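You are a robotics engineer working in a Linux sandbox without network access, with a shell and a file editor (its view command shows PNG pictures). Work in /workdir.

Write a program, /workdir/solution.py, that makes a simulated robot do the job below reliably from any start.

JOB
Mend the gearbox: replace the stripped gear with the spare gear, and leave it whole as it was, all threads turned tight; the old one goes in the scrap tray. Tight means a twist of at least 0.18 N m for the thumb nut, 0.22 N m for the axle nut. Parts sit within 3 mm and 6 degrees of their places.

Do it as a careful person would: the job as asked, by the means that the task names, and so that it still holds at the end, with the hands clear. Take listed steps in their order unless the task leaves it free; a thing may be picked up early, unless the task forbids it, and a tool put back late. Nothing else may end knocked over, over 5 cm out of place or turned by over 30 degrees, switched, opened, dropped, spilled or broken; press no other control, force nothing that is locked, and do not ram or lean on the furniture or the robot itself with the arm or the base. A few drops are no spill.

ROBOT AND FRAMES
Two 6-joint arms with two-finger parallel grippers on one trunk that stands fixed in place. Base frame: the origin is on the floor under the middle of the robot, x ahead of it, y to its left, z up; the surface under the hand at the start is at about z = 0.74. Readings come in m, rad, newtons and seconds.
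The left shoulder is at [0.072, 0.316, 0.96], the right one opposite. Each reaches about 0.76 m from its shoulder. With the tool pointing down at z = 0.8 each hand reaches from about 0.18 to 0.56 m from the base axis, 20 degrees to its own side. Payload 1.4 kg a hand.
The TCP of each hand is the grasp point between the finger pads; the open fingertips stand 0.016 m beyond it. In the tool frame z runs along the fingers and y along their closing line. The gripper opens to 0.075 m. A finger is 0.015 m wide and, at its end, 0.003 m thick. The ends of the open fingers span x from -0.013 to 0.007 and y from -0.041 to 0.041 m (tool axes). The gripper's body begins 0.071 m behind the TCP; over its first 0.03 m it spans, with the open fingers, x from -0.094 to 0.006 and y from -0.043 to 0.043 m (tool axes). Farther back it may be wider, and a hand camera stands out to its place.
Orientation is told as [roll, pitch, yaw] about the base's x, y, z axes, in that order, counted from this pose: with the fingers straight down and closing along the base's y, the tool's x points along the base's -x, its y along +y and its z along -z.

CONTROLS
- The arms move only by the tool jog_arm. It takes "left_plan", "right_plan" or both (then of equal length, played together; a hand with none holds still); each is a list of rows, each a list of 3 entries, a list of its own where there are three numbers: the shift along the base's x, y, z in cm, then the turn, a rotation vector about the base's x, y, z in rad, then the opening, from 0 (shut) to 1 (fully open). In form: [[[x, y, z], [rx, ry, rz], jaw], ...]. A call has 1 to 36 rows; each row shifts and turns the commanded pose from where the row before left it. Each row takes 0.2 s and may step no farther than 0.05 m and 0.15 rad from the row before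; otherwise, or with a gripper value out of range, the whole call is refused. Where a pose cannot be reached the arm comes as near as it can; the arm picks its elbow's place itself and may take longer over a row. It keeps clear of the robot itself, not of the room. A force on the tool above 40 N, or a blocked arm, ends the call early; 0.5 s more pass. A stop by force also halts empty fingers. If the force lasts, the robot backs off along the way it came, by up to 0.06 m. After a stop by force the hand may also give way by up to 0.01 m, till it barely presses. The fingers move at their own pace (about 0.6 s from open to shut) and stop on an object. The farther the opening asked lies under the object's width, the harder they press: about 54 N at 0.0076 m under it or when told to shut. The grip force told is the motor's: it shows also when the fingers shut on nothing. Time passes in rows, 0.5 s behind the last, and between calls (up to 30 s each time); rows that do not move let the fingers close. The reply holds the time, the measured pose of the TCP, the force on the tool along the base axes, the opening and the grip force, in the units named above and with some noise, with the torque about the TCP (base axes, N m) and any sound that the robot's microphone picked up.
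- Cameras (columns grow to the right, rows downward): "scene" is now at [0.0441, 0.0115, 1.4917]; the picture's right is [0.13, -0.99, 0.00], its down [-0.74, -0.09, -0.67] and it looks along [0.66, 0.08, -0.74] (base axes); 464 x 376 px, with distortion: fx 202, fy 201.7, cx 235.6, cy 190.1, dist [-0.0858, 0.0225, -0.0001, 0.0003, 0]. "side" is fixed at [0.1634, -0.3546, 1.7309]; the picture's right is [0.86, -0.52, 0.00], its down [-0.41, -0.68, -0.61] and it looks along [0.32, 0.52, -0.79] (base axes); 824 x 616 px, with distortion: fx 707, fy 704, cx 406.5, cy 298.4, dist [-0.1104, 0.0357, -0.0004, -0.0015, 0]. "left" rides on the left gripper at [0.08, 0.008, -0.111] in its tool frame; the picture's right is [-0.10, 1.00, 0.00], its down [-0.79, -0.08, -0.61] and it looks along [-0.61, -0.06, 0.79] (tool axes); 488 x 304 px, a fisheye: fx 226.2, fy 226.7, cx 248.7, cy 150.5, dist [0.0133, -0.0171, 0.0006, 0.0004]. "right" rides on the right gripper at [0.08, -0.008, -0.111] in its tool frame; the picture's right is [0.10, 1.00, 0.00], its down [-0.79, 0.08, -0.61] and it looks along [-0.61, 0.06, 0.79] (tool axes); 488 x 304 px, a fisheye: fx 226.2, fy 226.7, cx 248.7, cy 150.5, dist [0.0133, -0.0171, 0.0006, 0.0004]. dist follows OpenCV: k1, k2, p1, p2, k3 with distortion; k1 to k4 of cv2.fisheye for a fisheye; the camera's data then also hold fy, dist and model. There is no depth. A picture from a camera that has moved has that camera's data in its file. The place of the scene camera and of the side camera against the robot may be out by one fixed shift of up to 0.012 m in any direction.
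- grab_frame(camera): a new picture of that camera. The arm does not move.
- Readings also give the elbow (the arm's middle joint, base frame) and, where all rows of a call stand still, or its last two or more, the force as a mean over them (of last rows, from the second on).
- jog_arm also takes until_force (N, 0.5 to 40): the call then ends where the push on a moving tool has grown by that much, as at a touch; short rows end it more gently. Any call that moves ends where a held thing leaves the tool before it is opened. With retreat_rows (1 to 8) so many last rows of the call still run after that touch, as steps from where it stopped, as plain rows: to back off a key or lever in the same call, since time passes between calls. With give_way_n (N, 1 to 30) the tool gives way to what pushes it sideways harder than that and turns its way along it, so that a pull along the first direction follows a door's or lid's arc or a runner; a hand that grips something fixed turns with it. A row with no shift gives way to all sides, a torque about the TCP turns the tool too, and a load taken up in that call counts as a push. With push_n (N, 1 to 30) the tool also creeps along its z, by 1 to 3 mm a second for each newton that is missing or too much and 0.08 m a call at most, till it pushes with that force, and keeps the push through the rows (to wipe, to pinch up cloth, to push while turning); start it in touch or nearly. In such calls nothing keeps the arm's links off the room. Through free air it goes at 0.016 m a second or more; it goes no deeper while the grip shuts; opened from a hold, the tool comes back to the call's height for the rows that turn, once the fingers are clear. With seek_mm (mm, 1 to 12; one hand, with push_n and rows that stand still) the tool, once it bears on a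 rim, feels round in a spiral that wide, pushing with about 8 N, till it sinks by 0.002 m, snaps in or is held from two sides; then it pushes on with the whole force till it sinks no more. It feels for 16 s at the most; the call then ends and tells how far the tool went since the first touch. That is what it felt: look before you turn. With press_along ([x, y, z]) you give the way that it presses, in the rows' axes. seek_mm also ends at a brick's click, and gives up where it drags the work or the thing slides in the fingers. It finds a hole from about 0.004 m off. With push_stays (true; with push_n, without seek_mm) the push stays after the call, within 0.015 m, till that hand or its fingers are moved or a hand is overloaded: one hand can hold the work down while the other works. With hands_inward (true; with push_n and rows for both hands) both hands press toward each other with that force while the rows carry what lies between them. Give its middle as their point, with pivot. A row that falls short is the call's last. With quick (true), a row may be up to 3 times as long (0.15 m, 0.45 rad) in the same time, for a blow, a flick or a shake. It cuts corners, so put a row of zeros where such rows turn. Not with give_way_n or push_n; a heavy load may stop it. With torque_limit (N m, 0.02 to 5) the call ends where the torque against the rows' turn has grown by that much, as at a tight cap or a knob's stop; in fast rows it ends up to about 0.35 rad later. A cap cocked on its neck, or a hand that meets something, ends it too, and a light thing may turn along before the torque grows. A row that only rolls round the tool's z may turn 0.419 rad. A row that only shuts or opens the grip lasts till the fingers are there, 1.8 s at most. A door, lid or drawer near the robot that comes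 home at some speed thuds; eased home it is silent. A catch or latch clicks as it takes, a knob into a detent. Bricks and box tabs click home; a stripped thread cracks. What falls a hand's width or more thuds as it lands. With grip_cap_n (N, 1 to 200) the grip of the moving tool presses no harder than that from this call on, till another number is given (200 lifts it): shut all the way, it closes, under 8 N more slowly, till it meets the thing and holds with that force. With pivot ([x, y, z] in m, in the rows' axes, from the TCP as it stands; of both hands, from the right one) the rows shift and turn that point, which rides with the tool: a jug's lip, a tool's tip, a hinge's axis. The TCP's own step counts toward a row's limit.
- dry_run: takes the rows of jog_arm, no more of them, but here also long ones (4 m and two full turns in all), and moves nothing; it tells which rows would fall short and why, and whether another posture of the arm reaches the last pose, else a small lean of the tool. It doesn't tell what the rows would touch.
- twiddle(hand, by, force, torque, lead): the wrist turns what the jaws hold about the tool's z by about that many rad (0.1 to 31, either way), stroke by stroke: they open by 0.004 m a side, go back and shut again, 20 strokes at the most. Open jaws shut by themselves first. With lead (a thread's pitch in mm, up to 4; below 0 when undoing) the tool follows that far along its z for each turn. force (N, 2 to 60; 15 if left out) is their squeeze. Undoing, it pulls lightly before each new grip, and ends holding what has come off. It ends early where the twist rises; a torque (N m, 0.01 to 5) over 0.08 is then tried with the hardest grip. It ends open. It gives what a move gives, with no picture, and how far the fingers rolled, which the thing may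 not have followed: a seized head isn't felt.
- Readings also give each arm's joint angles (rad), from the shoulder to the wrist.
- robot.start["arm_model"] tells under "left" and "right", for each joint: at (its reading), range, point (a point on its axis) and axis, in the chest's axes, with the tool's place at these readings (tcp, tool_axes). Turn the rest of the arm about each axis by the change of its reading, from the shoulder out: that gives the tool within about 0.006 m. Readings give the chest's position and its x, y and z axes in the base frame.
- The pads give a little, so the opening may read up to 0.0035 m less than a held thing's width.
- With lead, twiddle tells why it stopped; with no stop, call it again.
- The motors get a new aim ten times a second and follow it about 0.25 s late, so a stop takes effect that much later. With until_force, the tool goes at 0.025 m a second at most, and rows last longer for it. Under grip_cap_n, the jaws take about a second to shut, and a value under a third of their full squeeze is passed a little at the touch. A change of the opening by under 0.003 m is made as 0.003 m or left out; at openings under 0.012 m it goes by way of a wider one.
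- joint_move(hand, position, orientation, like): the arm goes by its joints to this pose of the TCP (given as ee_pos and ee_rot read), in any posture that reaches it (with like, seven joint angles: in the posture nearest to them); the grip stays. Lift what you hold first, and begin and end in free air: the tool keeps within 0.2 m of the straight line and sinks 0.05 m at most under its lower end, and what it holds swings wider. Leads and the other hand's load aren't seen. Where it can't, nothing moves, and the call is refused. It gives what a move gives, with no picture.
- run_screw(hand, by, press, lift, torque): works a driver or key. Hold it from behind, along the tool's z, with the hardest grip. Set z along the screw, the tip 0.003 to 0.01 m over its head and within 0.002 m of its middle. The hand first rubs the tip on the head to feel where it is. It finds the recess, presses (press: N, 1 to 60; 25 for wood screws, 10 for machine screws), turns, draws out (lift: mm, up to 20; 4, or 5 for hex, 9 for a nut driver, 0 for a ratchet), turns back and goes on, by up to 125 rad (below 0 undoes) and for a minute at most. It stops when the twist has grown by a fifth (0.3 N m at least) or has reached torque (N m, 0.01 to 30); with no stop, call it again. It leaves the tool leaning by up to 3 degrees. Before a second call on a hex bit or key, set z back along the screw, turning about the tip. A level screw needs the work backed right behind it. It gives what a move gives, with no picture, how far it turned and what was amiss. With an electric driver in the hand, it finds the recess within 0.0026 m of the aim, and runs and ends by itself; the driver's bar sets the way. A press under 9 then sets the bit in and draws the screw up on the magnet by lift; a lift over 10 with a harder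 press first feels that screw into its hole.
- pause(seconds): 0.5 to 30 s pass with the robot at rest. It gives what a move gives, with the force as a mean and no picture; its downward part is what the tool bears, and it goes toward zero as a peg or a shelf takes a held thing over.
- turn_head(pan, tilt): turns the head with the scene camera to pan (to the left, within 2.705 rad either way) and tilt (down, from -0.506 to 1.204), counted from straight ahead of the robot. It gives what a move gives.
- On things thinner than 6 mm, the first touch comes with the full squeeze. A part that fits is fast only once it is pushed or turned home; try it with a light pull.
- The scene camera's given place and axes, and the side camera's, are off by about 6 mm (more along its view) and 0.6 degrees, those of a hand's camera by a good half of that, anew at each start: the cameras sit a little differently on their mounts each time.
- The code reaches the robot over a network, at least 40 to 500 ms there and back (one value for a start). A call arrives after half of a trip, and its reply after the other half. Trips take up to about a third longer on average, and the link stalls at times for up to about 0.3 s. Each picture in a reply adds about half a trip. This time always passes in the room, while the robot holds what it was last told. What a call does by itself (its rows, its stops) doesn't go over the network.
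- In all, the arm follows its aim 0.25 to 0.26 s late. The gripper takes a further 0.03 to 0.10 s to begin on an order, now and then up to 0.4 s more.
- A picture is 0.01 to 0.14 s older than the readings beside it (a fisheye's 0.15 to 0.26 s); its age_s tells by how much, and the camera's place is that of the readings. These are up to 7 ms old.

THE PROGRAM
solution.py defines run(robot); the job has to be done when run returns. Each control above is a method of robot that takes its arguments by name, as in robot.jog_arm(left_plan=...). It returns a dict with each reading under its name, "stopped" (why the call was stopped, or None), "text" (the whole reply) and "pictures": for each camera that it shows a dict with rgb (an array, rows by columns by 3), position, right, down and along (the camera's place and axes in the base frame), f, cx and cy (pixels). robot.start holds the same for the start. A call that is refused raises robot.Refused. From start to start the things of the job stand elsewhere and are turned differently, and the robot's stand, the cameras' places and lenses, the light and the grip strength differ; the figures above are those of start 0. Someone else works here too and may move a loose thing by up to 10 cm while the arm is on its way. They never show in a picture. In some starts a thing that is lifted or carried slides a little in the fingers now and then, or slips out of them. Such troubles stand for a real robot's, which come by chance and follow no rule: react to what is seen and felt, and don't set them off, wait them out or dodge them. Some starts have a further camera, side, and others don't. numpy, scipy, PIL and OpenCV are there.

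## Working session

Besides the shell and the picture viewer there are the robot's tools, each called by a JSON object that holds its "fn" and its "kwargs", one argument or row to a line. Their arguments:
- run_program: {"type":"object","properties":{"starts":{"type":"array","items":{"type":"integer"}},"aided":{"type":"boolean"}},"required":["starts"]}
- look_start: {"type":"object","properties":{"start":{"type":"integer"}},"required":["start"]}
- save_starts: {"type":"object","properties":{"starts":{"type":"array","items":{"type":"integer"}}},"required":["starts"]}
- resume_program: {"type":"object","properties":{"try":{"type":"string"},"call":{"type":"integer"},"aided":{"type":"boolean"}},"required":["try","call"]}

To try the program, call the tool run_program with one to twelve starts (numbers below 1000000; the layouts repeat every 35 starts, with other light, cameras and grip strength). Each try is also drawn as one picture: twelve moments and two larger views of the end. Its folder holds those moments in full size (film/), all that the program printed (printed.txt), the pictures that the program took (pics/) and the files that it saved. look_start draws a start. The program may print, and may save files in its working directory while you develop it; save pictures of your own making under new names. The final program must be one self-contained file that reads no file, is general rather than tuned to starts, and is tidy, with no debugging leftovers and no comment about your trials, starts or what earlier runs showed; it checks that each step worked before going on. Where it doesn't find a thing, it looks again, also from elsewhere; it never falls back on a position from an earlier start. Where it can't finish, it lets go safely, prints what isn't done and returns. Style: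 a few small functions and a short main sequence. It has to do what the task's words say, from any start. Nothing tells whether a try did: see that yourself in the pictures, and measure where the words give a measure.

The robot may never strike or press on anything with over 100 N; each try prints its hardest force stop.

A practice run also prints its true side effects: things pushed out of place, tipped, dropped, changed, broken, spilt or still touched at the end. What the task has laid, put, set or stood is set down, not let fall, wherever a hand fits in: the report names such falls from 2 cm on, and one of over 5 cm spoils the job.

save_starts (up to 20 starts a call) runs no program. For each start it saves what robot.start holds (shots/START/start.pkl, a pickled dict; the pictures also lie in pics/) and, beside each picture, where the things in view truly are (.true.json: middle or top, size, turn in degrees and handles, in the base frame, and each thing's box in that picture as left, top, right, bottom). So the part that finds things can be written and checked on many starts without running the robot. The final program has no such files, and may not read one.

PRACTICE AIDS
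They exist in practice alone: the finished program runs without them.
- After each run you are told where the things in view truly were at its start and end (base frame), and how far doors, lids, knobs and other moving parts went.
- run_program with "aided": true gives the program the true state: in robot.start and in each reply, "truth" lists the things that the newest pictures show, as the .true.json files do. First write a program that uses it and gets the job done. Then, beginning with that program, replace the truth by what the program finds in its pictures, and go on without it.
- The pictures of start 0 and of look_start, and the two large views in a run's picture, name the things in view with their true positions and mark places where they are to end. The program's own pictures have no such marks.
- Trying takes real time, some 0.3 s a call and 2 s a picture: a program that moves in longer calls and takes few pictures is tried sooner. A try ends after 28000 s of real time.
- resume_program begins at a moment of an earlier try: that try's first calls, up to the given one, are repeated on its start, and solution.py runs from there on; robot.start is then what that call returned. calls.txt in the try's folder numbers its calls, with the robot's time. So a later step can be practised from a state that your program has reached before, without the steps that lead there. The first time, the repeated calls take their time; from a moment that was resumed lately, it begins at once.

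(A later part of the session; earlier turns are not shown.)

```bash
cd /workdir && cat src/bench.py
```

```text
from arm import *


# ---------------------------------------------------------------- the bench: what stands where, and getting about

ON_SEAT = np.array([0, 0, 0, 0, 0, 0.1])
ON_TABLE = np.array([0.005, 0.005, 0, 0, 0, 0.1])
PARKED = np.array([0.0007, 0.0007, 0, 0, 0, 0.05])
ON_PIN = np.array([0.0007, 0.0007, 0.003, 0.02, 0.02, 0.03])
IN_HAND = np.array([0.002, 0.002, 0.002, 0.03, 0.03, 0.05])
TAUGHT, TRACKED, LOST = np.array([0.0015, 0.0015, 0.001, 0.006, 0.006, 0.006]), np.repeat([0.003, 0.015], 3), np.repeat([0.01, 0.06], 3)
NEAR, WIDE = (8, 3, 2), (22, 10, 4, 2)
PAD = np.array([0, 0, 0.008])
CELL, MAP_CORNER, MAP_SIZE = 0.002, np.array([0.0, -0.7]), (500, 750)
SEEN = 0.4


class Slipped(Failed):
    """The part is not in the fingers."""


def grasp_pose(part, p, yaw, lean=0.0):
    return hand_pose(p + [0, 0, part.grip_z - PAD[2]], yaw, lean) @ pose(-PAD)


def underside(part):
    return np.vstack([apply(solid.T, spaced(solid.outline * scale, solid.z[0], 0.008))
                      for solid in part.solids[:2] for scale in (1, 0.7, 0.4, 0.1)])


def height_map(parts, margin):
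    """How high things reach within margin of each cell of the table."""
    heights = np.full(MAP_SIZE, TABLE_Z, np.float32)
    for solid, T in sorted(placed(parts), key=lambda item: item[0].z[1] + item[1][2, 3]):
        top = apply(T, np.insert(solid.outline, 2, solid.z[1], 1))
        cv2.fillPoly(heights, [np.round((top[:, 1::-1] - MAP_CORNER[::-1]) / CELL).astype(np.int32)], top[:, 2].max())
    return cv2.dilate(heights, cv2.getStructuringElement(cv2.MORPH_ELLIPSE, (2 * int(margin / CELL) + 1,) * 2))


def heights_under(heights, X):
    i, j = np.clip(np.round((X[:, :2] - MAP_CORNER) / CELL).astype(int), 0, np.array(MAP_SIZE) - 1).T
    return heights[i, j]


def clears(heights, X, gap):
    """Whether the points stay gap above all that stands on the table."""
    under = heights_under(heights, X)
    return np.all((under < TABLE_Z + 0.001) | (X[:, 2] > under + gap))


class Bench:
    """What is known of the things on the table, and the arms' ways of looking and moving among them."""

    def __init__(self, robot):
        self.robot, self.parts = robot, make_parts()
        self.left, self.right = Arm(robot, 'left'), Arm(robot, 'right')
        self.frame, self.mounted, self.parked = self.parts['frame'], [], []
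        self.held = self.holder = self.in_hand = None
        self.taught = {}

    def standing(self, *without):
        return [part for part in self.parts.values() if part.T is not None and part not in (self.held, *without)]

    def loosen(self, part):
        """Steer by this part no longer."""
        self.mounted, self.parked = ([p for p in parts if p is not part] for parts in (self.mounted, self.parked))

    def seat(self, part):
        return self.frame.T @ part.seat

    def hand_yaw(self, part):
        """The left hand's yaw for gripping the part on its seat."""
        bearing = self.left.chain.bearing(self.seat(part)[:3, 3])
        return bearing + np.clip(wrapped(yaw_of(self.frame.T) + part.hand_yaw - bearing), -1.85, 1.75)

    def fit(self, view, arm, part=None, slack=TRACKED, reach=NEAR):
        """Correct the arm's pose, the held part's and that of one more part from a picture of that arm's."""
        fitted = self.mounted + self.parked if arm is self.left else []
        for p in fitted:
            p.slack = ON_SEAT * (0 < p.period < np.pi) if p in self.mounted else PARKED
        if part not in (None, self.held, *fitted):
            part.slack = ON_TABLE
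            fitted.append(part)
        if self.held:
            self.held.T, self.held.slack = arm.tool @ self.in_hand, IN_HAND
            fitted.append(self.held)
        view.T = arm.tool @ arm.mount
        align(view, fitted, self.standing(*fitted), arm.tool[:3, 3], slack, reach, self.held)
        arm.correct(view.T @ inv(arm.mount))
        if self.held:
            self.in_hand = inv(arm.tool) @ self.held.T

    def gearbox_found(self):
        shown = sum(part.shown for part in self.mounted)
        return sum(part.found * part.shown for part in self.mounted) / shown if shown > 60 else None

    def look(self, arm, taught=None):
        """Take a picture and fit what is known to it, more widely if the gearbox is not where it was thought.

        taught is the arm's error at an earlier visit to this place, where it had a better view."""
        arm.error, usual = (arm.error, TRACKED) if taught is None else (taught, TAUGHT)
        view, error, known = arm.view(), arm.error, {p: p.T for p in self.standing()}
        for slack, reach in ((usual, NEAR), (LOST, WIDE)) if arm is self.left else ((LOST, NEAR),):
            self.fit(view, arm, None, slack, reach)
            if arm is self.right or (self.gearbox_found() or 1) > SEEN:
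                break
            arm.error = error
            for p, T in known.items():
                p.T = T
        return view

    def check_grip(self, arm):
        if arm is self.holder and arm.width < self.held.width - 0.008:
            part = self.release()
            part.T = None
            raise Slipped(f'the {part.name} left the fingers')

    def move(self, arm, *poses, **options):
        """Go through poses in free air; fail if something is in the way or the held part is gone."""
        stopped = None if arm.go(*poses, **options) else arm.stopped
        if stopped:
            arm.resync()
        self.check_grip(arm)
        if stopped:
            raise Failed(f'the {arm.side} arm was stopped: {stopped}')

    def travel(self, arm, goal):
        """Go to a pose over all that is in the way, and no higher than that needs."""
        heights, points = height_map(self.standing(), 0.012), hand_points(max(arm.width, arm.opening))
        if self.held:
            points = np.vstack([points, apply(self.in_hand, underside(self.held))])
        a, b = (np.r_[T[:3, 3], yaw_of(T), lean_of(T)] for T in (arm.tool, goal))
        for end in (a, b):
            end[3] = arm.chain.bearing(end) + wrapped(end[3] - arm.chain.bearing(end))
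        way = np.linspace(a, b, 2 + int(max(norm(b[:2] - a[:2]) / 0.01, norm(b[3:] - a[3:]) / 0.08)))
        X = [apply(hand_pose(w[:3], *w[3:]), points) for w in way]
        need = way[:, 2] + 0.02 + [(heights_under(heights, x) - x[:, 2]).max() for x in X]
        need = np.maximum(need, max(min(a[2], b[2]), 0 if self.held or len(way) < 5 else TABLE_Z + 0.105))
        need[0], need[-1] = max(need[0], a[2]), max(need[-1], b[2])
        need = ndimage.maximum_filter1d(need, 7)
        way[:, 2] = np.minimum(np.maximum.accumulate(need), np.maximum.accumulate(need[::-1])[::-1])
        across = [hand_pose(w[:3], *w[3:]) for w in way]
        if way[0, 2] > a[2] + 0.004:
            self.move(arm, across[0], speed=0.015)
        self.move(arm, *across)
        if way[-1, 2] > b[2] + 0.004:
            self.move(arm, goal, speed=0.012)
        arm.resync()
        self.check_grip(arm)

    def rest(self, arm):
        self.travel(arm, hand_pose([0.3, arm.chain.points[0, 1], 0.95], 0))

    def trim(self, arm, goal, tolerance, in_height=0.002):
        """Nudge the working point level with the table till it is over where goal has it."""
        for _ in range(2):
            off = apply(goal, arm.point) - apply(arm.tool, arm.point)
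            if abs(off[2]) > in_height or norm(off[:2]) > 0.004:
                self.move(arm, goal, speed=0.006)
            elif norm(off[:2]) > tolerance:
                arm.nudge(off)

    def hold(self, arm, part):
        """Note that the shut fingers have the part, which they have centred."""
        if abs(arm.width - part.width) > 0.005:
            arm.grip(part.opening)
            raise Slipped(f'the fingers missed the {part.name}')
        self.loosen(part)
        self.held, self.holder, self.in_hand = part, arm, inv(arm.tool) @ part.T
        self.in_hand[1, 3] -= apply(self.in_hand, np.array([0, 0, part.grip_z - PAD[2]]))[1]
        arm.point, arm.load = self.in_hand[:3, 3].copy(), part.weight

    def release(self):
        """Note that the hand bears its part no longer, and return that part."""
        part, arm = self.held, self.holder
        self.held, self.holder, arm.point, arm.load = None, None, np.zeros(3), 0.0
        return part

    def let_go(self, arm, part):
        """Open the fingers with no strain left in the arm, and draw them up."""
        arm.resync()
        arm.grip(part.opening)
        if self.held:
            self.release()
        self.move(arm, raised(arm.tool, 0.028), speed=0.01)
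```

```bash
cd /workdir && cat src/job.py
```

```text
from bench import *


# ---------------------------------------------------------------- finding the things

TRAY_FLOOR = 0.004
TIGHT = 0.44  # N m as read, with the wrist's friction


def gearbox_poses(bench, view):
    """Where the gearbox may stand: under something like its axle nut, turned so that its bridge lies on red."""
    nut, bridge = bench.parts['axle nut'], bench.parts['bridge']
    level = np.array([0, 0, nut.seat[2, 3]])
    end = apply(bridge.seat, np.array([[x, y, 0.01] for x in (-0.015, 0.015) for y in np.linspace(-0.09, -0.03, 7)]))
    for _, T in likely_poses(view, nut, np.array([0.5, view.T[1, 3], TABLE_Z]) + level, 0.25, backdrop=ANY):
        poses = [upright(T[:3, 3] - level, yaw) for yaw in np.radians(np.arange(0, 360, 3))]
        red = [view.likeness[view.pixels(view.project(apply(G, end)))][:, RED].mean() for G in poses]
        yield poses[np.argmax(ndimage.gaussian_filter1d(red, 2, mode='wrap'))]


def find_gearbox(bench):
    arm, whole = bench.left, [part for part in bench.parts.values() if part.name not in ('spare gear', 'tray')]
    for y in (0.26, 0.1, 0.34):
        bench.travel(arm, hand_pose([0.41, y, 0.99], 0, 0.35))
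        view = arm.view()
        for T in list(gearbox_poses(bench, view)):
            bench.mounted, arm.error = whole, np.zeros(6)
            for part in whole:
                part.T = T @ part.seat
            bench.fit(view, arm, None, LOST, WIDE)
            if (bench.gearbox_found() or 0) > SEEN:
                return
        bench.mounted, arm.error = [], np.zeros(6)
        for part in whole:
            part.T = None
    raise Failed('the gearbox was not found')


def square_up(bench):
    """Look at the gearbox from several places, and set its pose so that the hand's way between them agrees."""
    arm, seen, read = bench.left, [], []
    for offset in ([-0.04, -0.05, 0.2], [-0.04, 0.05, 0.2], [-0.04, -0.05, 0.2], [-0.04, -0.16, 0.2]):
        bench.travel(arm, hand_pose(bench.frame.T[:3, 3] + offset, 0, 0.15))
        view = arm.view()
        bench.fit(view, arm, None, LOST, WIDE)
        for part in bench.mounted[-3:]:
            find_turn(view, part, bench.standing(part))
        bench.fit(view, arm)
        if (bench.gearbox_found() or 0) > SEEN:
            seen.append(apply(inv(bench.frame.T), arm.tool[:3, 3])[:2] @ [1, 1j])
            read.append(arm.reading[:2, 3] @ [1, 1j])
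        if len(seen) > 1:
            yaw = np.angle(np.vdot(np.array(seen) - np.mean(seen), np.array(read) - np.mean(read)))
            origin = np.mean(read) - np.mean(seen) * np.exp(1j * yaw)
            change = upright([origin.real, origin.imag, TABLE_Z], yaw) @ inv(bench.frame.T)
            arm.correct(change @ arm.tool)
            for part in bench.mounted:
                part.T = change @ part.T
    if len(seen) < 3:
        raise Failed('the gearbox could not be measured')


def wake(bench, arm):
    """Raise the open hand and learn how its camera sits."""
    arm.resync()
    bench.move(arm, raised(arm.tool, 0.97 - arm.tool[2, 3]))
    sign = np.sign(arm.chain.points[0, 1])
    for y, yaw in ((0.2, -0.9), (0.12, -1.4), (0.3, -0.3)):
        bench.move(arm, hand_pose([0.28, y * sign, 0.97], yaw * sign))
        if arm.calibrate() > SEEN:
            return
    raise Failed(f'the {arm.side} camera does not show the fingers')


def views_of_table(bench):
    """Pictures of the table from the head and, from more and more places, from the left hand."""
    scene = lambda: View(bench.robot.grab_frame(camera='scene')['pictures']['scene'])
    yield scene()
    if not bench.held:
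        for x, y, yaw in ((-0.02, 0, 0), (-0.12, -0.15, -0.5), (-0.15, 0.05, 0.8), (-0.2, -0.1, 0), (0, -0.2, 0.8)):
            bench.travel(bench.left, hand_pose(bench.frame.T[:3, 3] + [x, y, 0.22], yaw, 0.15))
            yield bench.look(bench.left)
            yield scene()
    for pan in (0.4, -0.4, 0.0):
        bench.robot.turn_head(pan=pan, tilt=1.0)
        yield scene()


def whereabouts(bench, part):
    """Poses that a loose part may have: the last one known, then what ever more pictures suggest."""
    if part.T is not None:
        yield part.T
    part.T = None
    for view in views_of_table(bench):
        for score, T in likely_poses(view, part, np.array([0.5, 0.1, TABLE_Z]), 0.45):
            if score > 0.35 and all(norm(T[:2, 3] - p.T[:2, 3]) > 0.02 for p in bench.standing(part)):
                yield T
                part.T = None
    raise Failed(f'the {part.name} was not found')


def sight(bench, arm, part):
    """Whether a picture from where the hand is shows the loose part, where it was thought to be or near there."""
    view, guess = bench.look(arm), part.T
    error = arm.error
    nearby = [T for _, T in likely_poses(view, part, guess[:3, 3], 0.12)
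              if all(norm(T[:2, 3] - p.T[:2, 3]) > 0.02 for p in bench.standing(part))]
    for part.T in [guess] + nearby:
        arm.error = error
        bench.fit(view, arm, part, TRACKED if arm is bench.left else LOST)
        find_turn(view, part, bench.standing(part))
        arm.error = error
        bench.fit(view, arm, part, TRACKED if arm is bench.left else LOST)
        if part.found > SEEN and part.shown > 15:
            return True
    arm.error, part.T = error, guess
    return False


# ---------------------------------------------------------------- taking from the table and setting down

def has_room(bench, arm, part, tool, heights):
    """Whether the open hand fits at this pose, short of the robot itself and the table's far side and left end."""
    X = apply(tool, hand_points(part.opening))
    bounds = np.maximum(bench.frame.T[:2, 3] + [0.1, 0.24], tool[:2, 3] + 0.05)
    return (clears(heights, X, 0.008) and np.all(X[:, :2] < bounds) and X[-45:, 2].min() > TABLE_Z + 0.012
            and np.all(X[:, 0] > 0.198 - 0.5 * np.maximum(0, X[:, 2] - 0.82))
            and arm.shortfall(tool) < 0.01 and arm.shortfall(raised(tool, 0.04), 0.05) < 0.03)


def grasp_yaw(bench, arm, lean, part, T, heights, either_way=False):
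    """The handiest yaw for gripping a part that stands at T in the way it has to be held on its seat, if there is one."""
    bearing, period = arm.chain.bearing(T[:3, 3]), min(part.period or 0.25, np.pi * (2 - either_way))
    first = wrapped(yaw_of(T) + bench.hand_yaw(part) - yaw_of(bench.seat(part)) - bearing, period)
    for off in sorted(first + period * np.arange(-8, 9), key=abs):
        if abs(off) < 2 and has_room(bench, arm, part, grasp_pose(part, T[:3, 3], bearing + off, lean), heights):
            return bearing + off


def holds(bench):
    """Arms and leans of the fingers, the handiest first."""
    arms = bench.left, bench.right
    return [(arm, np.radians(lean)) for leans in ((0, 30, 42), (52,)) for arm in arms for lean in leans]


def choose_grasp(bench, part, arm, lean):
    """Arm, yaw and lean for taking a part from the table, and whether that is the hold wished for."""
    heights = height_map(bench.standing(part), 0.006)
    for a, slant, makeshift in [(arm, lean, False)] + [(*hold, True) for hold in holds(bench)]:
        yaw = grasp_yaw(bench, a, slant, part, part.T, heights, makeshift)
        if yaw is not None:
            return a, yaw, slant, not makeshift


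def make_way(bench, arm):
    """Have the other arm out of this one's way."""
    other = bench.right if arm is bench.left else bench.left
    if norm(other.tool[:2, 3] - [0.3, other.chain.points[0, 1]]) > 0.03:
        bench.rest(other)


def locate(bench, part, arm, lean=0.0):
    """Find a loose part and stand a hand over it; return how that hand is to take it."""
    bench.loosen(part)
    above = max(0.035, part.height - part.grip_z + 0.028)
    for part.T in whereabouts(bench, part):
        for _ in range(3):
            grasp, guess = choose_grasp(bench, part, arm, lean), part.T
            if grasp is None:
                break
            hand, yaw, slant, _ = grasp
            make_way(bench, hand)
            hand.opening = part.opening
            bench.travel(hand, raised(grasp_pose(part, guess[:3, 3], yaw, slant), above))
            if not sight(bench, hand, part):
                break
            grasp = choose_grasp(bench, part, arm, lean)
            if grasp and grasp[0] is hand and grasp[2] == slant and abs(grasp[1] - yaw) < 0.15 \
                    and norm(part.T[:2, 3] - guess[:2, 3]) < 0.01:
                return grasp


def come_to(bench, arm, goal):
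    bench.move(arm, goal, speed=0.006)
    bench.trim(arm, goal, 0.0015)


def take(bench, arm, part):
    arm.grip(0, grip_cap_n=200)
    bench.hold(arm, part)


def fetch(bench, part, arm, lean=0.0):
    """Take a part from the table with this arm and lean, by way of another spot if it can't be had so where it is."""
    for _ in range(3):
        hand, yaw, slant, as_wished = locate(bench, part, arm, lean)
        come_to(bench, hand, grasp_pose(part, part.T[:3, 3], yaw, slant))
        take(bench, hand, part)
        bench.move(hand, raised(hand.tool, 0.025), speed=0.01)
        if as_wished:
            return
        park(bench, hand, arm, lean)
    raise Failed(f'the {part.name} could not be gripped as needed')


def free_spot(bench, arm, next_arm, next_lean):
    """A pose on the table in which the held part can be left, and taken again with that arm and lean.

    It is near by, and only for a hand-over in the strip that both arms reach."""
    part, handing_over = bench.held, bench.right in (arm, next_arm)
    here, end = apply(arm.tool, arm.point), 0.09 if handing_over else 0.6
    spots = [np.array([x, y, TABLE_Z]) for x in np.arange(0.28, 0.5, 0.02) for y in np.arange(-0.16, end, 0.02)]
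    spots.sort(key=lambda p: norm(p - here) + 2 * max(0, (0.04 if handing_over else 0.16) - p[1]))
    foot, turn = underside(part), yaw_of(inv(bench.in_hand))
    for margins in ((0.028, 0.014), (0.014, 0.008)):
        wide, close = (height_map(bench.standing(), margin) for margin in margins)
        for p, off in product(spots, (0, 0.5, -0.5, 1, -1, 1.5, -1.5)):
            T = upright(p, arm.chain.bearing(p) + off - turn)
            X = apply(T, foot)
            if (X[:, 0].min() > 0.245 and X[:, 1].max() < bench.frame.T[1, 3] + 0.24 and clears(wide, X, 1)
                    and has_room(bench, arm, part, T @ inv(bench.in_hand), close)
                    and grasp_yaw(bench, next_arm, next_lean, part, T, close) is not None):
                return T
    raise Failed(f'there is no free spot for the {part.name}')


def set_down(bench, arm, T):
    """From just above, lower the held part to the pose T and leave it there."""
    part = bench.held
    for depth in (0.004, 0.009, 0.014):
        goal = raised(T, -depth) @ inv(bench.in_hand)
        bench.move(arm, goal, speed=0.006)
        if arm.tool[2, 3] > goal[2, 3] + 0.002:
            break
    stands = arm.tool @ bench.in_hand
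    if stands[2, 3] > T[2, 3] + 0.008:
        bench.move(arm, raised(arm.tool, 0.03), speed=0.01)
        raise Failed(f'something is in the way of the {part.name}')
    part.T = upright([*stands[:2, 3], T[2, 3]], yaw_of(stands))
    bench.let_go(arm, part)


def check_hold(bench, arm, taught=None):
    """See how the held part sits in the fingers, in which it may have turned or slid."""
    part, view, best = bench.held, bench.look(arm, taught), (-1, None)
    for slide in (0, 0.005, 0.01):
        part.T = arm.tool @ pose([0, 0, slide]) @ bench.in_hand
        examine(bench, view, part, IN_HAND)
        best = max(best, (part.found, part.T), key=lambda entry: entry[0])
        if part.found > SEEN:
            break
    bench.in_hand = inv(arm.tool) @ best[1]
    arm.point = bench.in_hand[:3, 3].copy()


def park(bench, arm, next_arm, next_lean=0.0):
    part, T = bench.held, free_spot(bench, arm, next_arm, next_lean)
    bench.travel(arm, raised(T, 0.022) @ inv(bench.in_hand))
    check_hold(bench, arm)
    set_down(bench, arm, T)
    bench.parked.append(part)


# ---------------------------------------------------------------- off and on the gearbox

def lift_off(bench):
    """Draw the held part up till it is clear of what it sat on."""
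    arm, part = bench.left, bench.held
    top = bench.frame.T[2, 3] + part.clear + 0.006
    goal = raised(arm.tool, max(0.002, top - apply(arm.tool, arm.point)[2]))
    for extra in (0, 0.008, 0.016):
        bench.move(arm, raised(goal, extra), speed=0.008)
        if apply(arm.tool, arm.point)[2] > top - 0.004:
            return
    raise Failed(f'the {part.name} does not come off')


def approach(bench, part, yaw):
    """Bring the open left hand round a part that is on its pin."""
    arm = bench.left
    make_way(bench, arm)
    arm.opening, goal = part.opening, grasp_pose(part, part.T[:3, 3], yaw)
    bench.travel(arm, raised(goal, 0.025))
    bench.look(arm)
    come_to(bench, arm, goal)


def examine(bench, view, part, slack):
    """Fit one part to a picture whose camera is placed already; whether it shows there."""
    others, part.slack = bench.standing(part), slack
    align(view, [part], others, view.T[:3, 3], np.zeros(6))
    if not part.is_long:
        find_turn(view, part, others)
        align(view, [part], others, view.T[:3, 3], np.zeros(6))
    return part.found > SEEN and part.shown > 15


def height_on_pin(bench, part):
    """How far above its seat a part is on its pin, as the left hand sees it from where it is; None if it is not there."""
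    bench.loosen(part)
    seat = part.T = bench.seat(part)
    view, best = bench.look(bench.left), (0, None)
    for height in np.arange(0, part.clear - part.seat[2, 3], 0.005):
        part.T = raised(seat, height)
        if examine(bench, view, part, ON_PIN) and part.found > best[0]:
            best = part.found, part.T
        if best[0] > 0.6:
            break
    part.T = best[1]
    return None if part.T is None else part.T[2, 3] - seat[2, 3]


TRIES = [(0, 0, 0), (0, 0, 0), (0, 0, 1), (0, 0, -1), (1, 0, 0), (-1, 0, 0), (0, 1, 0), (0, -1, 0),
         (1, 1, 2), (-1, -1, -2), (1, -1, 1), (-1, 1, -1), (2, 0, 0), (-2, 0, 0), (0, 2, 0), (0, -2, 0)]


def seat_for_held(bench, hand_yaw):
    """The held part's pose on its seat: in mesh with its neighbour, and turned so that the hand comes nearest to this yaw."""
    part, seat = bench.held, bench.seat(bench.held)
    if part.mesh:
        driver = bench.parts[part.mesh[0]]
        seat = seat @ upright(yaw=part.mesh[1] * wrapped(yaw_of(driver.T) - yaw_of(bench.seat(driver)), driver.period))
    turn = wrapped(hand_yaw - yaw_of(seat @ inv(bench.in_hand)))
    return seat @ upright(yaw=turn - (wrapped(turn, part.period) if part.period and not part.pitch else 0))


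def lower_onto(bench, hand_yaw):
    """Lower the held part down its pin, to its seat or a nut to its thread; where it catches, lift, look and aim anew."""
    arm, part, seat = bench.left, bench.held, seat_for_held(bench, hand_yaw)
    height = lambda: (arm.tool @ bench.in_hand)[2, 3] - seat[2, 3]
    level, taught = bench.frame.T[2, 3] + part.clear - seat[2, 3] + 0.004, bench.taught.get(part)
    bench.travel(arm, raised(seat, level + 0.012) @ inv(bench.in_hand))
    check_hold(bench, arm, taught)
    seat = seat_for_held(bench, hand_yaw)
    for x, y, turn in TRIES:
        offset = upright([0.0009 * x, 0.0009 * y, 0], 0.0009 * turn / part.radius)
        aim = lambda h: raised(seat @ offset, h) @ inv(bench.in_hand)
        bench.move(arm, aim(level), speed=0.005)
        bench.look(arm, taught)
        arm.point = bench.in_hand[:3, 3].copy()
        bench.trim(arm, aim(height()), 0.0006)
        while True:
            target = max(height() - 0.014, part.run - 0.004)
            bench.move(arm, aim(target), speed=0.004)
            if height() < part.run + 0.002:
                part.T = raised(seat, part.run)
                return
            if height() > target + 0.004:
                break
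        level = height() + 0.004
        bench.move(arm, aim(level + 0.004), speed=0.005)
    raise Failed(f'the {part.name} does not go on')


# ---------------------------------------------------------------- nuts

def stroke_span(bench, part):
    """The ends of the widest span of yaws through which the hand can turn a nut, as nearly upright as the arm allows."""
    top = bench.seat(part)[:3, 3] + [0, 0, part.run]
    yaws = yaw_of(bench.frame.T) + np.radians(np.arange(part.sweep[0], part.sweep[1] + 1, 5))
    miss = np.array([bench.left.shortfall(grasp_pose(part, top, yaw)) for yaw in yaws])
    for tolerance, least in ((0.005, 13), (0.02, 11), (0.04, 7), (0.08, 5)):
        spans, count = ndimage.label(miss < tolerance)
        span = max((yaws[spans == k + 1] for k in range(count)), key=len, default=[])
        if len(span) >= least:
            return span[0], span[-1]
    raise Failed(f'the {part.name} is out of reach')


def arc(T, centre, angle):
    """The poses, row by row, in which a hand at T turns about an upright axis."""
    return [twist(np.r_[0, 0, 0, 0, 0, a], centre) @ T for a in np.linspace(0, angle, int(abs(angle) / 0.115) + 2)[1:]]


def stroke(arm, part, angle, press=0.0, **options):
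    """Shut on a nut and turn it, with the command lower by press; whether the turn ran to its end."""
    arm.opening = 0
    arm.queue([arm.aim] * 2)
    ran_free = arm.follow(arm.joints(arc(raised(arm.tool, -press), part.T[:3, 3], angle)), grip_cap_n=200, **options)
    if arm.width < part.width - 0.008:
        raise Slipped(f'the {part.name} is not on its stud')
    return ran_free


def comes_away(arm):
    """Pull lightly on the gripped nut; whether it is off its thread."""
    start = arm.tool
    for pull in (0.016, 0.024, 0.032):
        arm.go(raised(start, pull), speed=0.012)
        if arm.tool[2, 3] > start[2, 3] + 0.009:
            return True
        if arm.force[2] < -6:
            return False
    arm.go(start, speed=0.012)
    return False


def swing_back(bench, part, yaw, bias):
    """Open and go round the nut to this yaw, aiming off by bias; return how to aim off next time."""
    arm, centre = bench.left, part.T[:3, 3]
    goal, bearing = grasp_pose(part, centre, yaw), arm.chain.bearing(centre)
    angle = wrapped(yaw - bearing) - wrapped(yaw_of(arm.tool) - bearing)
    arm.resync()
    arm.opening = part.opening
    arm.queue([arm.aim] * 2)
    poses = arc(grasp_pose(part, centre, yaw - angle), centre, angle)
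    if not arm.follow(arm.joints([pose(bias * (i + 1) / len(poses)) @ T for i, T in enumerate(poses)])):
        raise Failed(f'the hand was stopped at the {part.name}: {arm.stopped}')
    bench.look(arm)
    miss = (goal - arm.tool)[:3, 3]
    bench.trim(arm, goal, 0.002, 0.003)
    return np.clip(bias + 0.7 * miss, -0.008, 0.008)


def unscrew(bench, part):
    """Undo a nut stroke by stroke, with a light pull after the last ones, and end holding it."""
    arm, bias, (first, last) = bench.left, np.zeros(3), stroke_span(bench, part)
    approach(bench, part, first)
    bench.loosen(part)
    top, step = bench.seat(part)[2, 3] + part.run, part.pitch * (last - first) / (2 * np.pi)
    for _ in range(int(1.6 * part.run / step)):
        in_hand = inv(arm.tool) @ part.T
        part.T = raised(part.T, min(step, top - part.T[2, 3]))
        if stroke(arm, part, last - first) and part.T[2, 3] > top - 0.001 and comes_away(arm):
            part.T = arm.tool @ in_hand
            return bench.hold(arm, part)
        bias = swing_back(bench, part, first, bias)
    raise Failed(f'the {part.name} does not come off its thread')


def tighten(arm, part, room):
    """Grip a nut and turn it on in small steps, through room at most; whether its twist grew to TIGHT."""
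    arm.grip(0, grip_cap_n=200)
    start, torques = arm.reading, [0.0]
    for angle in np.arange(0.07, min(room, 0.9), 0.05):
        arm.play([twist(np.r_[0, 0, 0, 0, 0, -angle], part.T[:3, 3]) @ start] * 2)
        torques.append(arm.torque[2])
        if min(torques[-2:]) > TIGHT:
            return True
        if arm.stopped or angle > 0.2 and max(torques) < 0.2:
            break
    return False


def screw_on(bench, part):
    """Set the held nut on its thread, run it down and turn it tight."""
    arm, bias, (last, first) = bench.left, np.zeros(3), stroke_span(bench, part)
    lower_onto(bench, first)
    bench.release()
    to_go, limit, span = part.run, 0.25, first - last
    while to_go > -part.run / 2:
        start = arm.tool
        ran_free = stroke(arm, part, -span, 0.002, torque_limit=limit if to_go < 0.002 else 0.5)
        turned = span / 2 - wrapped(yaw_of(arm.tool) - yaw_of(start) + span / 2)
        to_go -= part.pitch * max(turned, 0.3) / (2 * np.pi)
        part.T = raised(bench.seat(part), max(to_go, 0))
        bias = swing_back(bench, part, first, bias)
        if not ran_free:
            if tighten(arm, part, span):
                return bench.let_go(arm, part)
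            limit = min(limit + 0.05, 0.45)
            swing_back(bench, part, first, np.zeros(3))
    raise Failed(f'the {part.name} does not get tight')


# ---------------------------------------------------------------- the job

def survey(bench):
    """Wake both arms, and find the gearbox, the spare gear and the tray."""
    for arm in (bench.right, bench.left):
        wake(bench, arm)
    bench.rest(bench.right)
    find_gearbox(bench)
    square_up(bench)
    bench.travel(bench.left, hand_pose([0.26, bench.frame.T[1, 3] + 0.1, 0.97], 0))
    for name in ('tray', 'spare gear'):
        bench.parts[name].T = next(whereabouts(bench, bench.parts[name]))


def overlook(bench):
    """Put the open left hand where its camera shows the whole gearbox."""
    make_way(bench, bench.left)
    bench.left.opening = OPEN
    bench.travel(bench.left, hand_pose(bench.frame.T[:3, 3] + [-0.04, -0.04, 0.2], 0, 0.15))


def is_on_pin(bench, part):
    if part in bench.mounted or part in bench.parked:
        return part in bench.mounted
    known = part.T
    if known is not None and norm((known - bench.seat(part))[:2, 3]) > 0.03:
        return False
    overlook(bench)
    return height_on_pin(bench, part) is not None


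def take_off(bench, part):
    """Take a part off the gearbox and end holding it."""
    if part.pitch:
        unscrew(bench, part)
    else:
        approach(bench, part, bench.hand_yaw(part))
        bench.taught[part] = bench.left.error
        take(bench, bench.left, part)
    lift_off(bench)


def get(bench, part):
    """Have a part in the left hand, from wherever it is."""
    if is_on_pin(bench, part):
        take_off(bench, part)
    else:
        fetch(bench, part, bench.left)


def put_aside(bench, part):
    get(bench, part)
    park(bench, bench.left, bench.left)


def way_into_tray(bench, part, T):
    """Arm, yaw and lean with which a part can be stood at T."""
    heights = height_map(bench.standing(part, bench.parts['tray']), 0.006)
    for arm, lean in holds(bench):
        yaw = grasp_yaw(bench, arm, lean, part, T, heights)
        if yaw is not None:
            return arm, yaw, lean
    raise Failed('the scrap tray is out of reach')


def has_its_colour(view, part):
    """Whether the picture has the part's colour on what shows of its main body."""
    body = part.solids[0]
    uv = view.project(apply(part.T, spaced(body.outline * 0.7, body.z[1], 0.002)))
    return view.likeness[view.pixels(uv[view.is_free(uv)])][:, body.material].sum() > 0.2 * view.is_free(uv).sum()


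def scrap(bench, part):
    """Take the stripped gear off and stand it in the tray, with a new grip if the left hand can't reach there as it is."""
    tray = bench.parts['tray']
    if is_on_pin(bench, part):
        take_off(bench, part)
    for tray.T in whereabouts(bench, tray):
        for _ in range(3):
            guess = raised(tray.T, TRAY_FLOOR)
            arm, yaw, lean = way_into_tray(bench, part, guess)
            if bench.holder is not arm or abs(lean_of(inv(bench.in_hand)) - lean) > 0.2:
                if bench.held:
                    park(bench, bench.holder, arm, lean)
                fetch(bench, part, arm, lean)
            turn = yaw - yaw_of(inv(bench.in_hand))
            bench.travel(arm, raised(upright(guess[:3, 3], turn), 0.045) @ inv(bench.in_hand))
            check_hold(bench, arm)
            if not sight(bench, arm, tray):
                break
            if norm(tray.T[:2, 3] - guess[:2, 3]) < 0.012:
                set_down(bench, arm, raised(upright(tray.T[:3, 3], turn), TRAY_FLOOR))
                if not has_its_colour(bench.look(arm), part):
                    raise Failed(f'the {part.name} is not in the tray')
                return


def put_on(bench, part):
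    """Fetch a part, put it on its seat, a nut turned tight, and see that it sits there."""
    arm = bench.left
    if part.mesh:
        overlook(bench)
        driver = bench.parts[part.mesh[0]]
        find_turn(bench.look(arm), driver, bench.standing(driver))
    get(bench, part)
    if part.pitch:
        screw_on(bench, part)
    else:
        lower_onto(bench, bench.hand_yaw(part))
        bench.let_go(arm, part)
    height = height_on_pin(bench, part)
    if height is None or height > 0.0025:
        raise Failed(f'the {part.name} is not on its seat')
    part.T = upright(bench.seat(part)[:3, 3], yaw_of(bench.seat(part) if part.is_long else part.T))
    bench.mounted.append(part)


def free_hands(bench):
    """Set down what is held, and open a hand that is shut."""
    for arm in (bench.left, bench.right):
        arm.resync()
        if arm is bench.holder:
            if norm((apply(arm.tool, arm.point) - bench.seat(bench.held)[:3, 3])[:2]) < 0.01:
                lift_off(bench)
            park(bench, arm, arm)
        if arm.opening == 0:
            arm.grip(np.clip(arm.width + 0.015, 0.04, OPEN))


def withdraw(bench):
    """Take both hands away from the work, empty."""
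    free_hands(bench)
    for arm in (bench.right, bench.left):
        bench.rest(arm)


def insist(bench, step, *parts):
    """Do a step, beginning it anew a few times if something goes wrong; whether it got done."""
    for attempt in range(5):
        try:
            if attempt:
                free_hands(bench)
            step(bench, *parts)
            return True
        except (Failed, bench.robot.Refused) as trouble:
            print(f'Trouble: {trouble}.')
    return False


def mend(bench):
    parts = bench.parts
    over_the_gear = [parts[name] for name in ('output gear', 'bridge', 'far thumb nut', 'near thumb nut',
                                              'wheel', 'spacer', 'axle nut')]
    steps = ([(survey,)] + [(put_aside, part) for part in reversed(over_the_gear)] + [(scrap, parts['stripped gear'])]
             + [(put_on, part) for part in [parts['spare gear']] + over_the_gear])
    while steps and insist(bench, *steps[0]):
        steps.pop(0)
    insist(bench, withdraw)
    for step, *things in steps:
        print('Not done:', step.__name__.replace('_', ' '), *[f'the {part.name}' for part in things])


def run(robot):
    mend(Bench(robot))
```

```bash
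cd /workdir && cat src/parts.py && cat rows.py seg.sh summ.py ov.py build.py
```

```text
from vis import *


# ---------------------------------------------------------------- the things of the job (sizes in mm)

class Part:
    """A rigid thing. T is its pose, slack how far that may be out, period the turn after which it looks the same.

    seat is its place in the gearbox (y, z, yaw in degrees); grip is how it is held there: the height of the TCP
    over its foot, its width between the fingers, the opening to come with and the hand's yaw in degrees.
    clear is the height of the pin it goes over; mesh names the part that sets its turn, with the ratio;
    thread is a nut's pitch, its length of thread and the span of yaws, in degrees, that leave the hand room."""

    def __init__(self, name, solids, period=0, seat=(0, 0, 0), grip=(0, 0, 0, 0), clear=0, mesh=None,
                 thread=(0, 0, 0, 0), weight=0.4):
        self.name, self.solids, self.period, self.weight = name, solids, np.radians(period), weight
        self.seat = upright([0, seat[0] / 1e3, seat[1] / 1e3], np.radians(seat[2]))
        self.grip_z, self.width, self.opening = np.array(grip[:3]) / 1e3
        self.hand_yaw, self.clear = np.radians(grip[3]), clear / 1e3
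        self.mesh, self.pitch, self.run, self.sweep = mesh, thread[0] / 1e3, thread[1] / 1e3, thread[2:]
        self.radius = max(solid.radius + norm(solid.T[:3, 3]) for solid in solids)
        self.height, self.is_long = max(solid.z[1] for solid in solids), period >= 180
        self.T, self.slack, self.shown, self.found = None, np.zeros(6), 0.0, 0.0


PIN_Y, PINION_Y, STUDS_Y, BRIDGE_Y = -42.9, -83.2, (47.7, -113.0), -32.6


def frame_solids():
    """What never comes off, with the origin on the table under the axle."""
    solids = [Solid(METAL, (36.9, 93.9), 22, 28.9, 't', y=-32.5),
              Solid(BRASS, 10.8, 28.9, 48), Solid(METAL, 5.85, 48, 132.7), Solid(METAL, 3.75, 132.7, 152.4, 'ts'),
              Solid(BRASS, 9, 28.9, 31, 'tb', y=PIN_Y), Solid(METAL, 3.65, 31, 71.1, y=PIN_Y)]
    for foot, leg, screw in ((-131.8, -121, -136.7), (66.3, 56, 71.4)):
        solids += [Solid(BLACK, (34.7, 15), 0, 1.6, 't', y=foot), Solid(BLACK, (34.7, 5), 0, 22, '', y=leg)]
        solids += [Solid(METAL, 3.7, 2, 3, 't', x, screw) for x in (-21.8, 21.8)]
    for y in STUDS_Y:
        solids += [Solid(BRASS, hexagon(6.26), 28.9, 64, y=y, yaw=0.54), Solid(METAL, 2.9, 64, 84, 'ts', y=y)]
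    return solids


def gear(name, material):
    return Part(name, [Solid(material, toothed(20, 22.3, 27.3), 0, 11.5, 't'),
                       Solid(material, toothed(10, 9.55, 14.6), 11.5, 28.7, 'th', bore=4.2)],
                36, (PIN_Y, 32, -90), (32, 27, 48, -54), 71, ('pinion', -12 / 20))


def thumb_nut(name, y, sweep):
    return Part(name, [Solid(BRASS, 13.06, 4.7, 15, 'tbsh', bore=3.1), Solid(BRASS, 7, 0, 4.7, '')],
                0, (y, 74, 0), (20, 25, 41, 0), 84, thread=(1, 6.2, *sweep))


def make_parts():
    holes = [Solid(ANY, r, 10, 10.05, 't', y=y - BRIDGE_Y)
             for r, y in ((13.7, 0), (4.9, PIN_Y), (3.3, STUDS_Y[0]), (3.3, STUDS_Y[1]))]
    spokes = [Solid(YELLOW, (2.8, 44.8), 4, 20.4, 't', yaw=k * np.pi / 3) for k in range(3)]
    rounded = (np.abs(polar(1) / [65, 55]) ** 11).sum(1) ** (-1 / 11)
    parts = [
        Part('frame', frame_solids()),
        Part('pinion', [Solid(BRASS, toothed(12, 12, 16.7), 0, 11.9, 't'), Solid(METAL, 3.6, 11.9, 12.4, 't')],
             30, (PINION_Y, 32, 15)),
        gear('stripped gear', BROWN),
        gear('spare gear', WHITE),
        Part('output gear', [Solid(METAL, toothed(24, 27, 31.8), 0, 10.6, 't', yaw=np.pi / 24),
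                             Solid(BLACK, 12.74, 10.6, 48),
                             Solid(BLACK, hexagon(9.36), 48, 77.1, 'tsh', yaw=np.pi / 2, bore=6.5)],
             60, (0, 48, 0), (44, 24.5, 45, 90), 152.4, ('spare gear', -10 / 24), weight=1.3),
        Part('bridge', [Solid(RED, (20.9, 94.2), 0.7, 10)] + holes,
             360, (BRIDGE_Y, 64, 0), (17, 41, 62, -90), 152.4, weight=1.6),
        thumb_nut('near thumb nut', STUDS_Y[1], (-100, 100)),
        thumb_nut('far thumb nut', STUDS_Y[0], (35, 115)),
        Part('wheel', [Solid(YELLOW, 48.9, 0, 24.4, 'th', bore=44.8), Solid(BLACK, 59.85, 6, 20.5, bore=48.9),
                       Solid(YELLOW, 18.8, 0, 36.5, 'ts'), Solid(ANY, hexagon(9.92), 36.5, 36.55, 't', yaw=np.pi / 2)]
             + spokes, 60, (0, 96, 0), (41, 37, 56, -90), 152.4, ('output gear', 1), weight=2.0),
        Part('spacer', [Solid(METAL, 14.78, 0, 9, 'tbsh', bore=4.76)], 0, (0, 133.3, 0), (18, 29, 50, 90), 152.4),
        Part('axle nut', [Solid(BLUE, 18 + 1.7 * np.cos(5 * ANGLES), 5.7, 18.7, 'tb'), Solid(BLUE, 10, 0, 5.7, ''),
                          Solid(BRASS, 5.8, 0, 18.75, 'th', bore=4.2)],
             72, (0, 142, -18), (19, 36, 58, 0), 152.4, thread=(1.25, 7.7, -115, 115)),
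        Part('tray', [Solid(RED, rounded, 0, 28)], 180)]
    return {part.name: part for part in parts}
"""rows.py run n -> commanded path of call n relative to the gearbox"""
import sys,pickle,glob;sys.path.insert(0,'/workdir/src')
from arm import *
np.set_printoptions(precision=1,suppress=True,linewidth=200)
log,views=pickle.load(open(glob.glob(f'runs/{sys.argv[1]}*/log.pkl')[0],'rb'))
log={e[0]:e for e in map(pickle.loads,log)};G=views[-1]['poses']['frame'][:3,3]
n=int(sys.argv[2]);side='left' if 'left_plan' in log[n][2] else 'right'
prev=[log[k][3] for k in sorted(log) if k<n and side+'_ee_pos' in log[k][3]][-1]
def T_of(r): return pose(r[side+'_ee_pos'],Rot.from_euler('xyz',r[side+'_ee_rot']).as_matrix()@DOWN)
T=T_of(prev);show=lambda T:print((T[:3,3]-G)*1e3,'yaw %.0f lean %.0f'%(np.degrees(yaw_of(T)),np.degrees(lean_of(T))))
show(T);print('--')
for s,t,o in log[n][2][side+'_plan']: T=moved(T,np.r_[np.array(s)/100,t]);show(T)
print('--');show(T_of(log[n][3]));print(log[n][3]['text'],log[n][3]['time_s']-prev['time_s'])
#!/bin/bash
# seg.sh run from to [width]
awk -v a=$2 -v b=$3 '{ if ($1 ~ /^[0-9]+$/) n=$1+0; if (n>=a && n<=b) print }' runs/$1*/printed.txt | sed -e 's/array(//g; s/np.float64//g; s/stops so far: [0-9]*//; s/  */ /g; s/\[ /[/g' | cut -c1-${4:-210}
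"""summ.py run -> troubles, pecks and durations of each start"""
import sys,glob,re,os
for d in sorted(glob.glob(f'/workdir/runs/{sys.argv[1]}*')):
    f=d+'/trace.txt' if os.path.exists(d+'/trace.txt') else d+'/printed.txt'
    n=t=t0=0;out=[];pecks=None;ft=0
    for l in open(f):
        m=re.match(r'(\d+) t(\d+)',l)
        if m: n,t=int(m[1]),int(m[2])
        if l.startswith('>> lower_onto'): pecks=-1
        elif pecks is not None and ' fit l' in l and ' off ' in l: pecks+=1
        if l.startswith('<< tighten False'): ft+=1
        if l.startswith('Trouble'): out.append(f'\n    !! {n} {l.strip()[9:130]}\n   ')
        if l.startswith('checkpoint'):
            w=l.split();out.append('%s:%ds%s%s'%(''.join(x[:3] for x in w[2:-1]) or 'survey',t-t0,'' if pecks is None else '/p%d'%pecks,'/f%d'%ft if ft else ''));t0=t;pecks=None;ft=0
    print(os.path.basename(d),*out)
"""python3 ov.py run scale cols tags|numbers [crop] -> tmp/a.png pictures with the model's edges"""
import sys,pickle;sys.path.insert(0,'/workdir/src')
from bench import *
import glob,importlib.util
spec=importlib.util.spec_from_file_location('mont','/workdir/mont.py');M=importlib.util.module_from_spec(spec);spec.loader.exec_module(M)
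class Fake:
    def __init__(s,pic): s.pic=dict(pic,rgb=cv2.imdecode(pic['rgb'],1)[...,::-1]) if pic['rgb'].ndim<3 else pic
    def grab_frame(s,camera): return {'pictures':{camera:s.pic}}
def view_of(r):
    a=Arm.__new__(Arm);a.robot=Fake(r['pic']);a.side=r['side'];a.mount=r['mount'];a.width=r['width']
    a.__class__=type('A',(Arm,),{'tool':r['tool']});return a.view()
def parts_of(r):
    P=make_parts()
    for k,T in r['poses'].items(): P[k].T=T
    return P
def overlay(view,parts,scale=2,crop=None,dots=True):
    im=(255*np.clip(view.rgb[...,::-1]/235,0,1)**.7).astype(np.uint8);im=cv2.resize(im,None,fx=scale,fy=scale,interpolation=cv2.INTER_CUBIC)
    if dots:
        fr=cv2.resize(view.free,None,fx=scale,fy=scale,interpolation=cv2.INTER_NEAREST);im[cv2.morphologyEx(fr,cv2.MORPH_GRADIENT,np.ones((2,2)))>0]=(255,0,255)
        X,n,sides,weight,_=visible_edges(view,parts,[])
        if len(X):
            w,t=match(*find_edges(view,X,n,sides,2),np.zeros(len(X)),.6)
            for p,ww in zip(view.project(X),w): cv2.circle(im,tuple(np.round(((p+.5)*scale-.5)*16).astype(int)),12,(0,255,0) if ww>.5 else (0,0,255) if ww<.2 else (0,160,255),-1,cv2.LINE_AA,4)
    if crop: im=im[int(crop[1]*scale):int(crop[3]*scale),int(crop[0]*scale):int(crop[2]*scale)]
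    return im
if __name__=='__main__':
    log,views=pickle.load(open(glob.glob(f'runs/{sys.argv[1]}*/log.pkl')[0],'rb'))
    sel=sys.argv[4].split(',');views=[r for r in views if r['tag'] in sel or str(r['n']) in sel or sel==['all'] or any('-' in s and s[0].isdigit() and int(s.split('-')[0])<=r['n']<=int(s.split('-')[1]) for s in sel)]
    crop=(134,30,364,240) if 'crop' in sys.argv else None
    M.mont([overlay(view_of(r),[p for p in parts_of(r).values() if p.T is not None],float(sys.argv[2]),crop,'plain' not in sys.argv) for r in views],'tmp/a.png',int(sys.argv[3]),1,labels=[f"{r['n']} {r['tag']}" for r in views])
"""joins the modules in src/ into one file: python3 build.py [target]"""
import sys,re
out='''"""Mends the gearbox: takes it apart down to the stripped gear, scraps that, and builds it up again with the spare."""
'''
for n in('vis','parts','arm','bench','job'):
    s=open(f'/workdir/src/{n}.py').read()
    out+=re.sub(r'^from (vis|parts|arm|bench) import \*\n','',s,flags=re.M)
open(sys.argv[1] if len(sys.argv)>1 else '/workdir/solution.py','w').write(out)
print(len(out.split('\n')),'lines')
```

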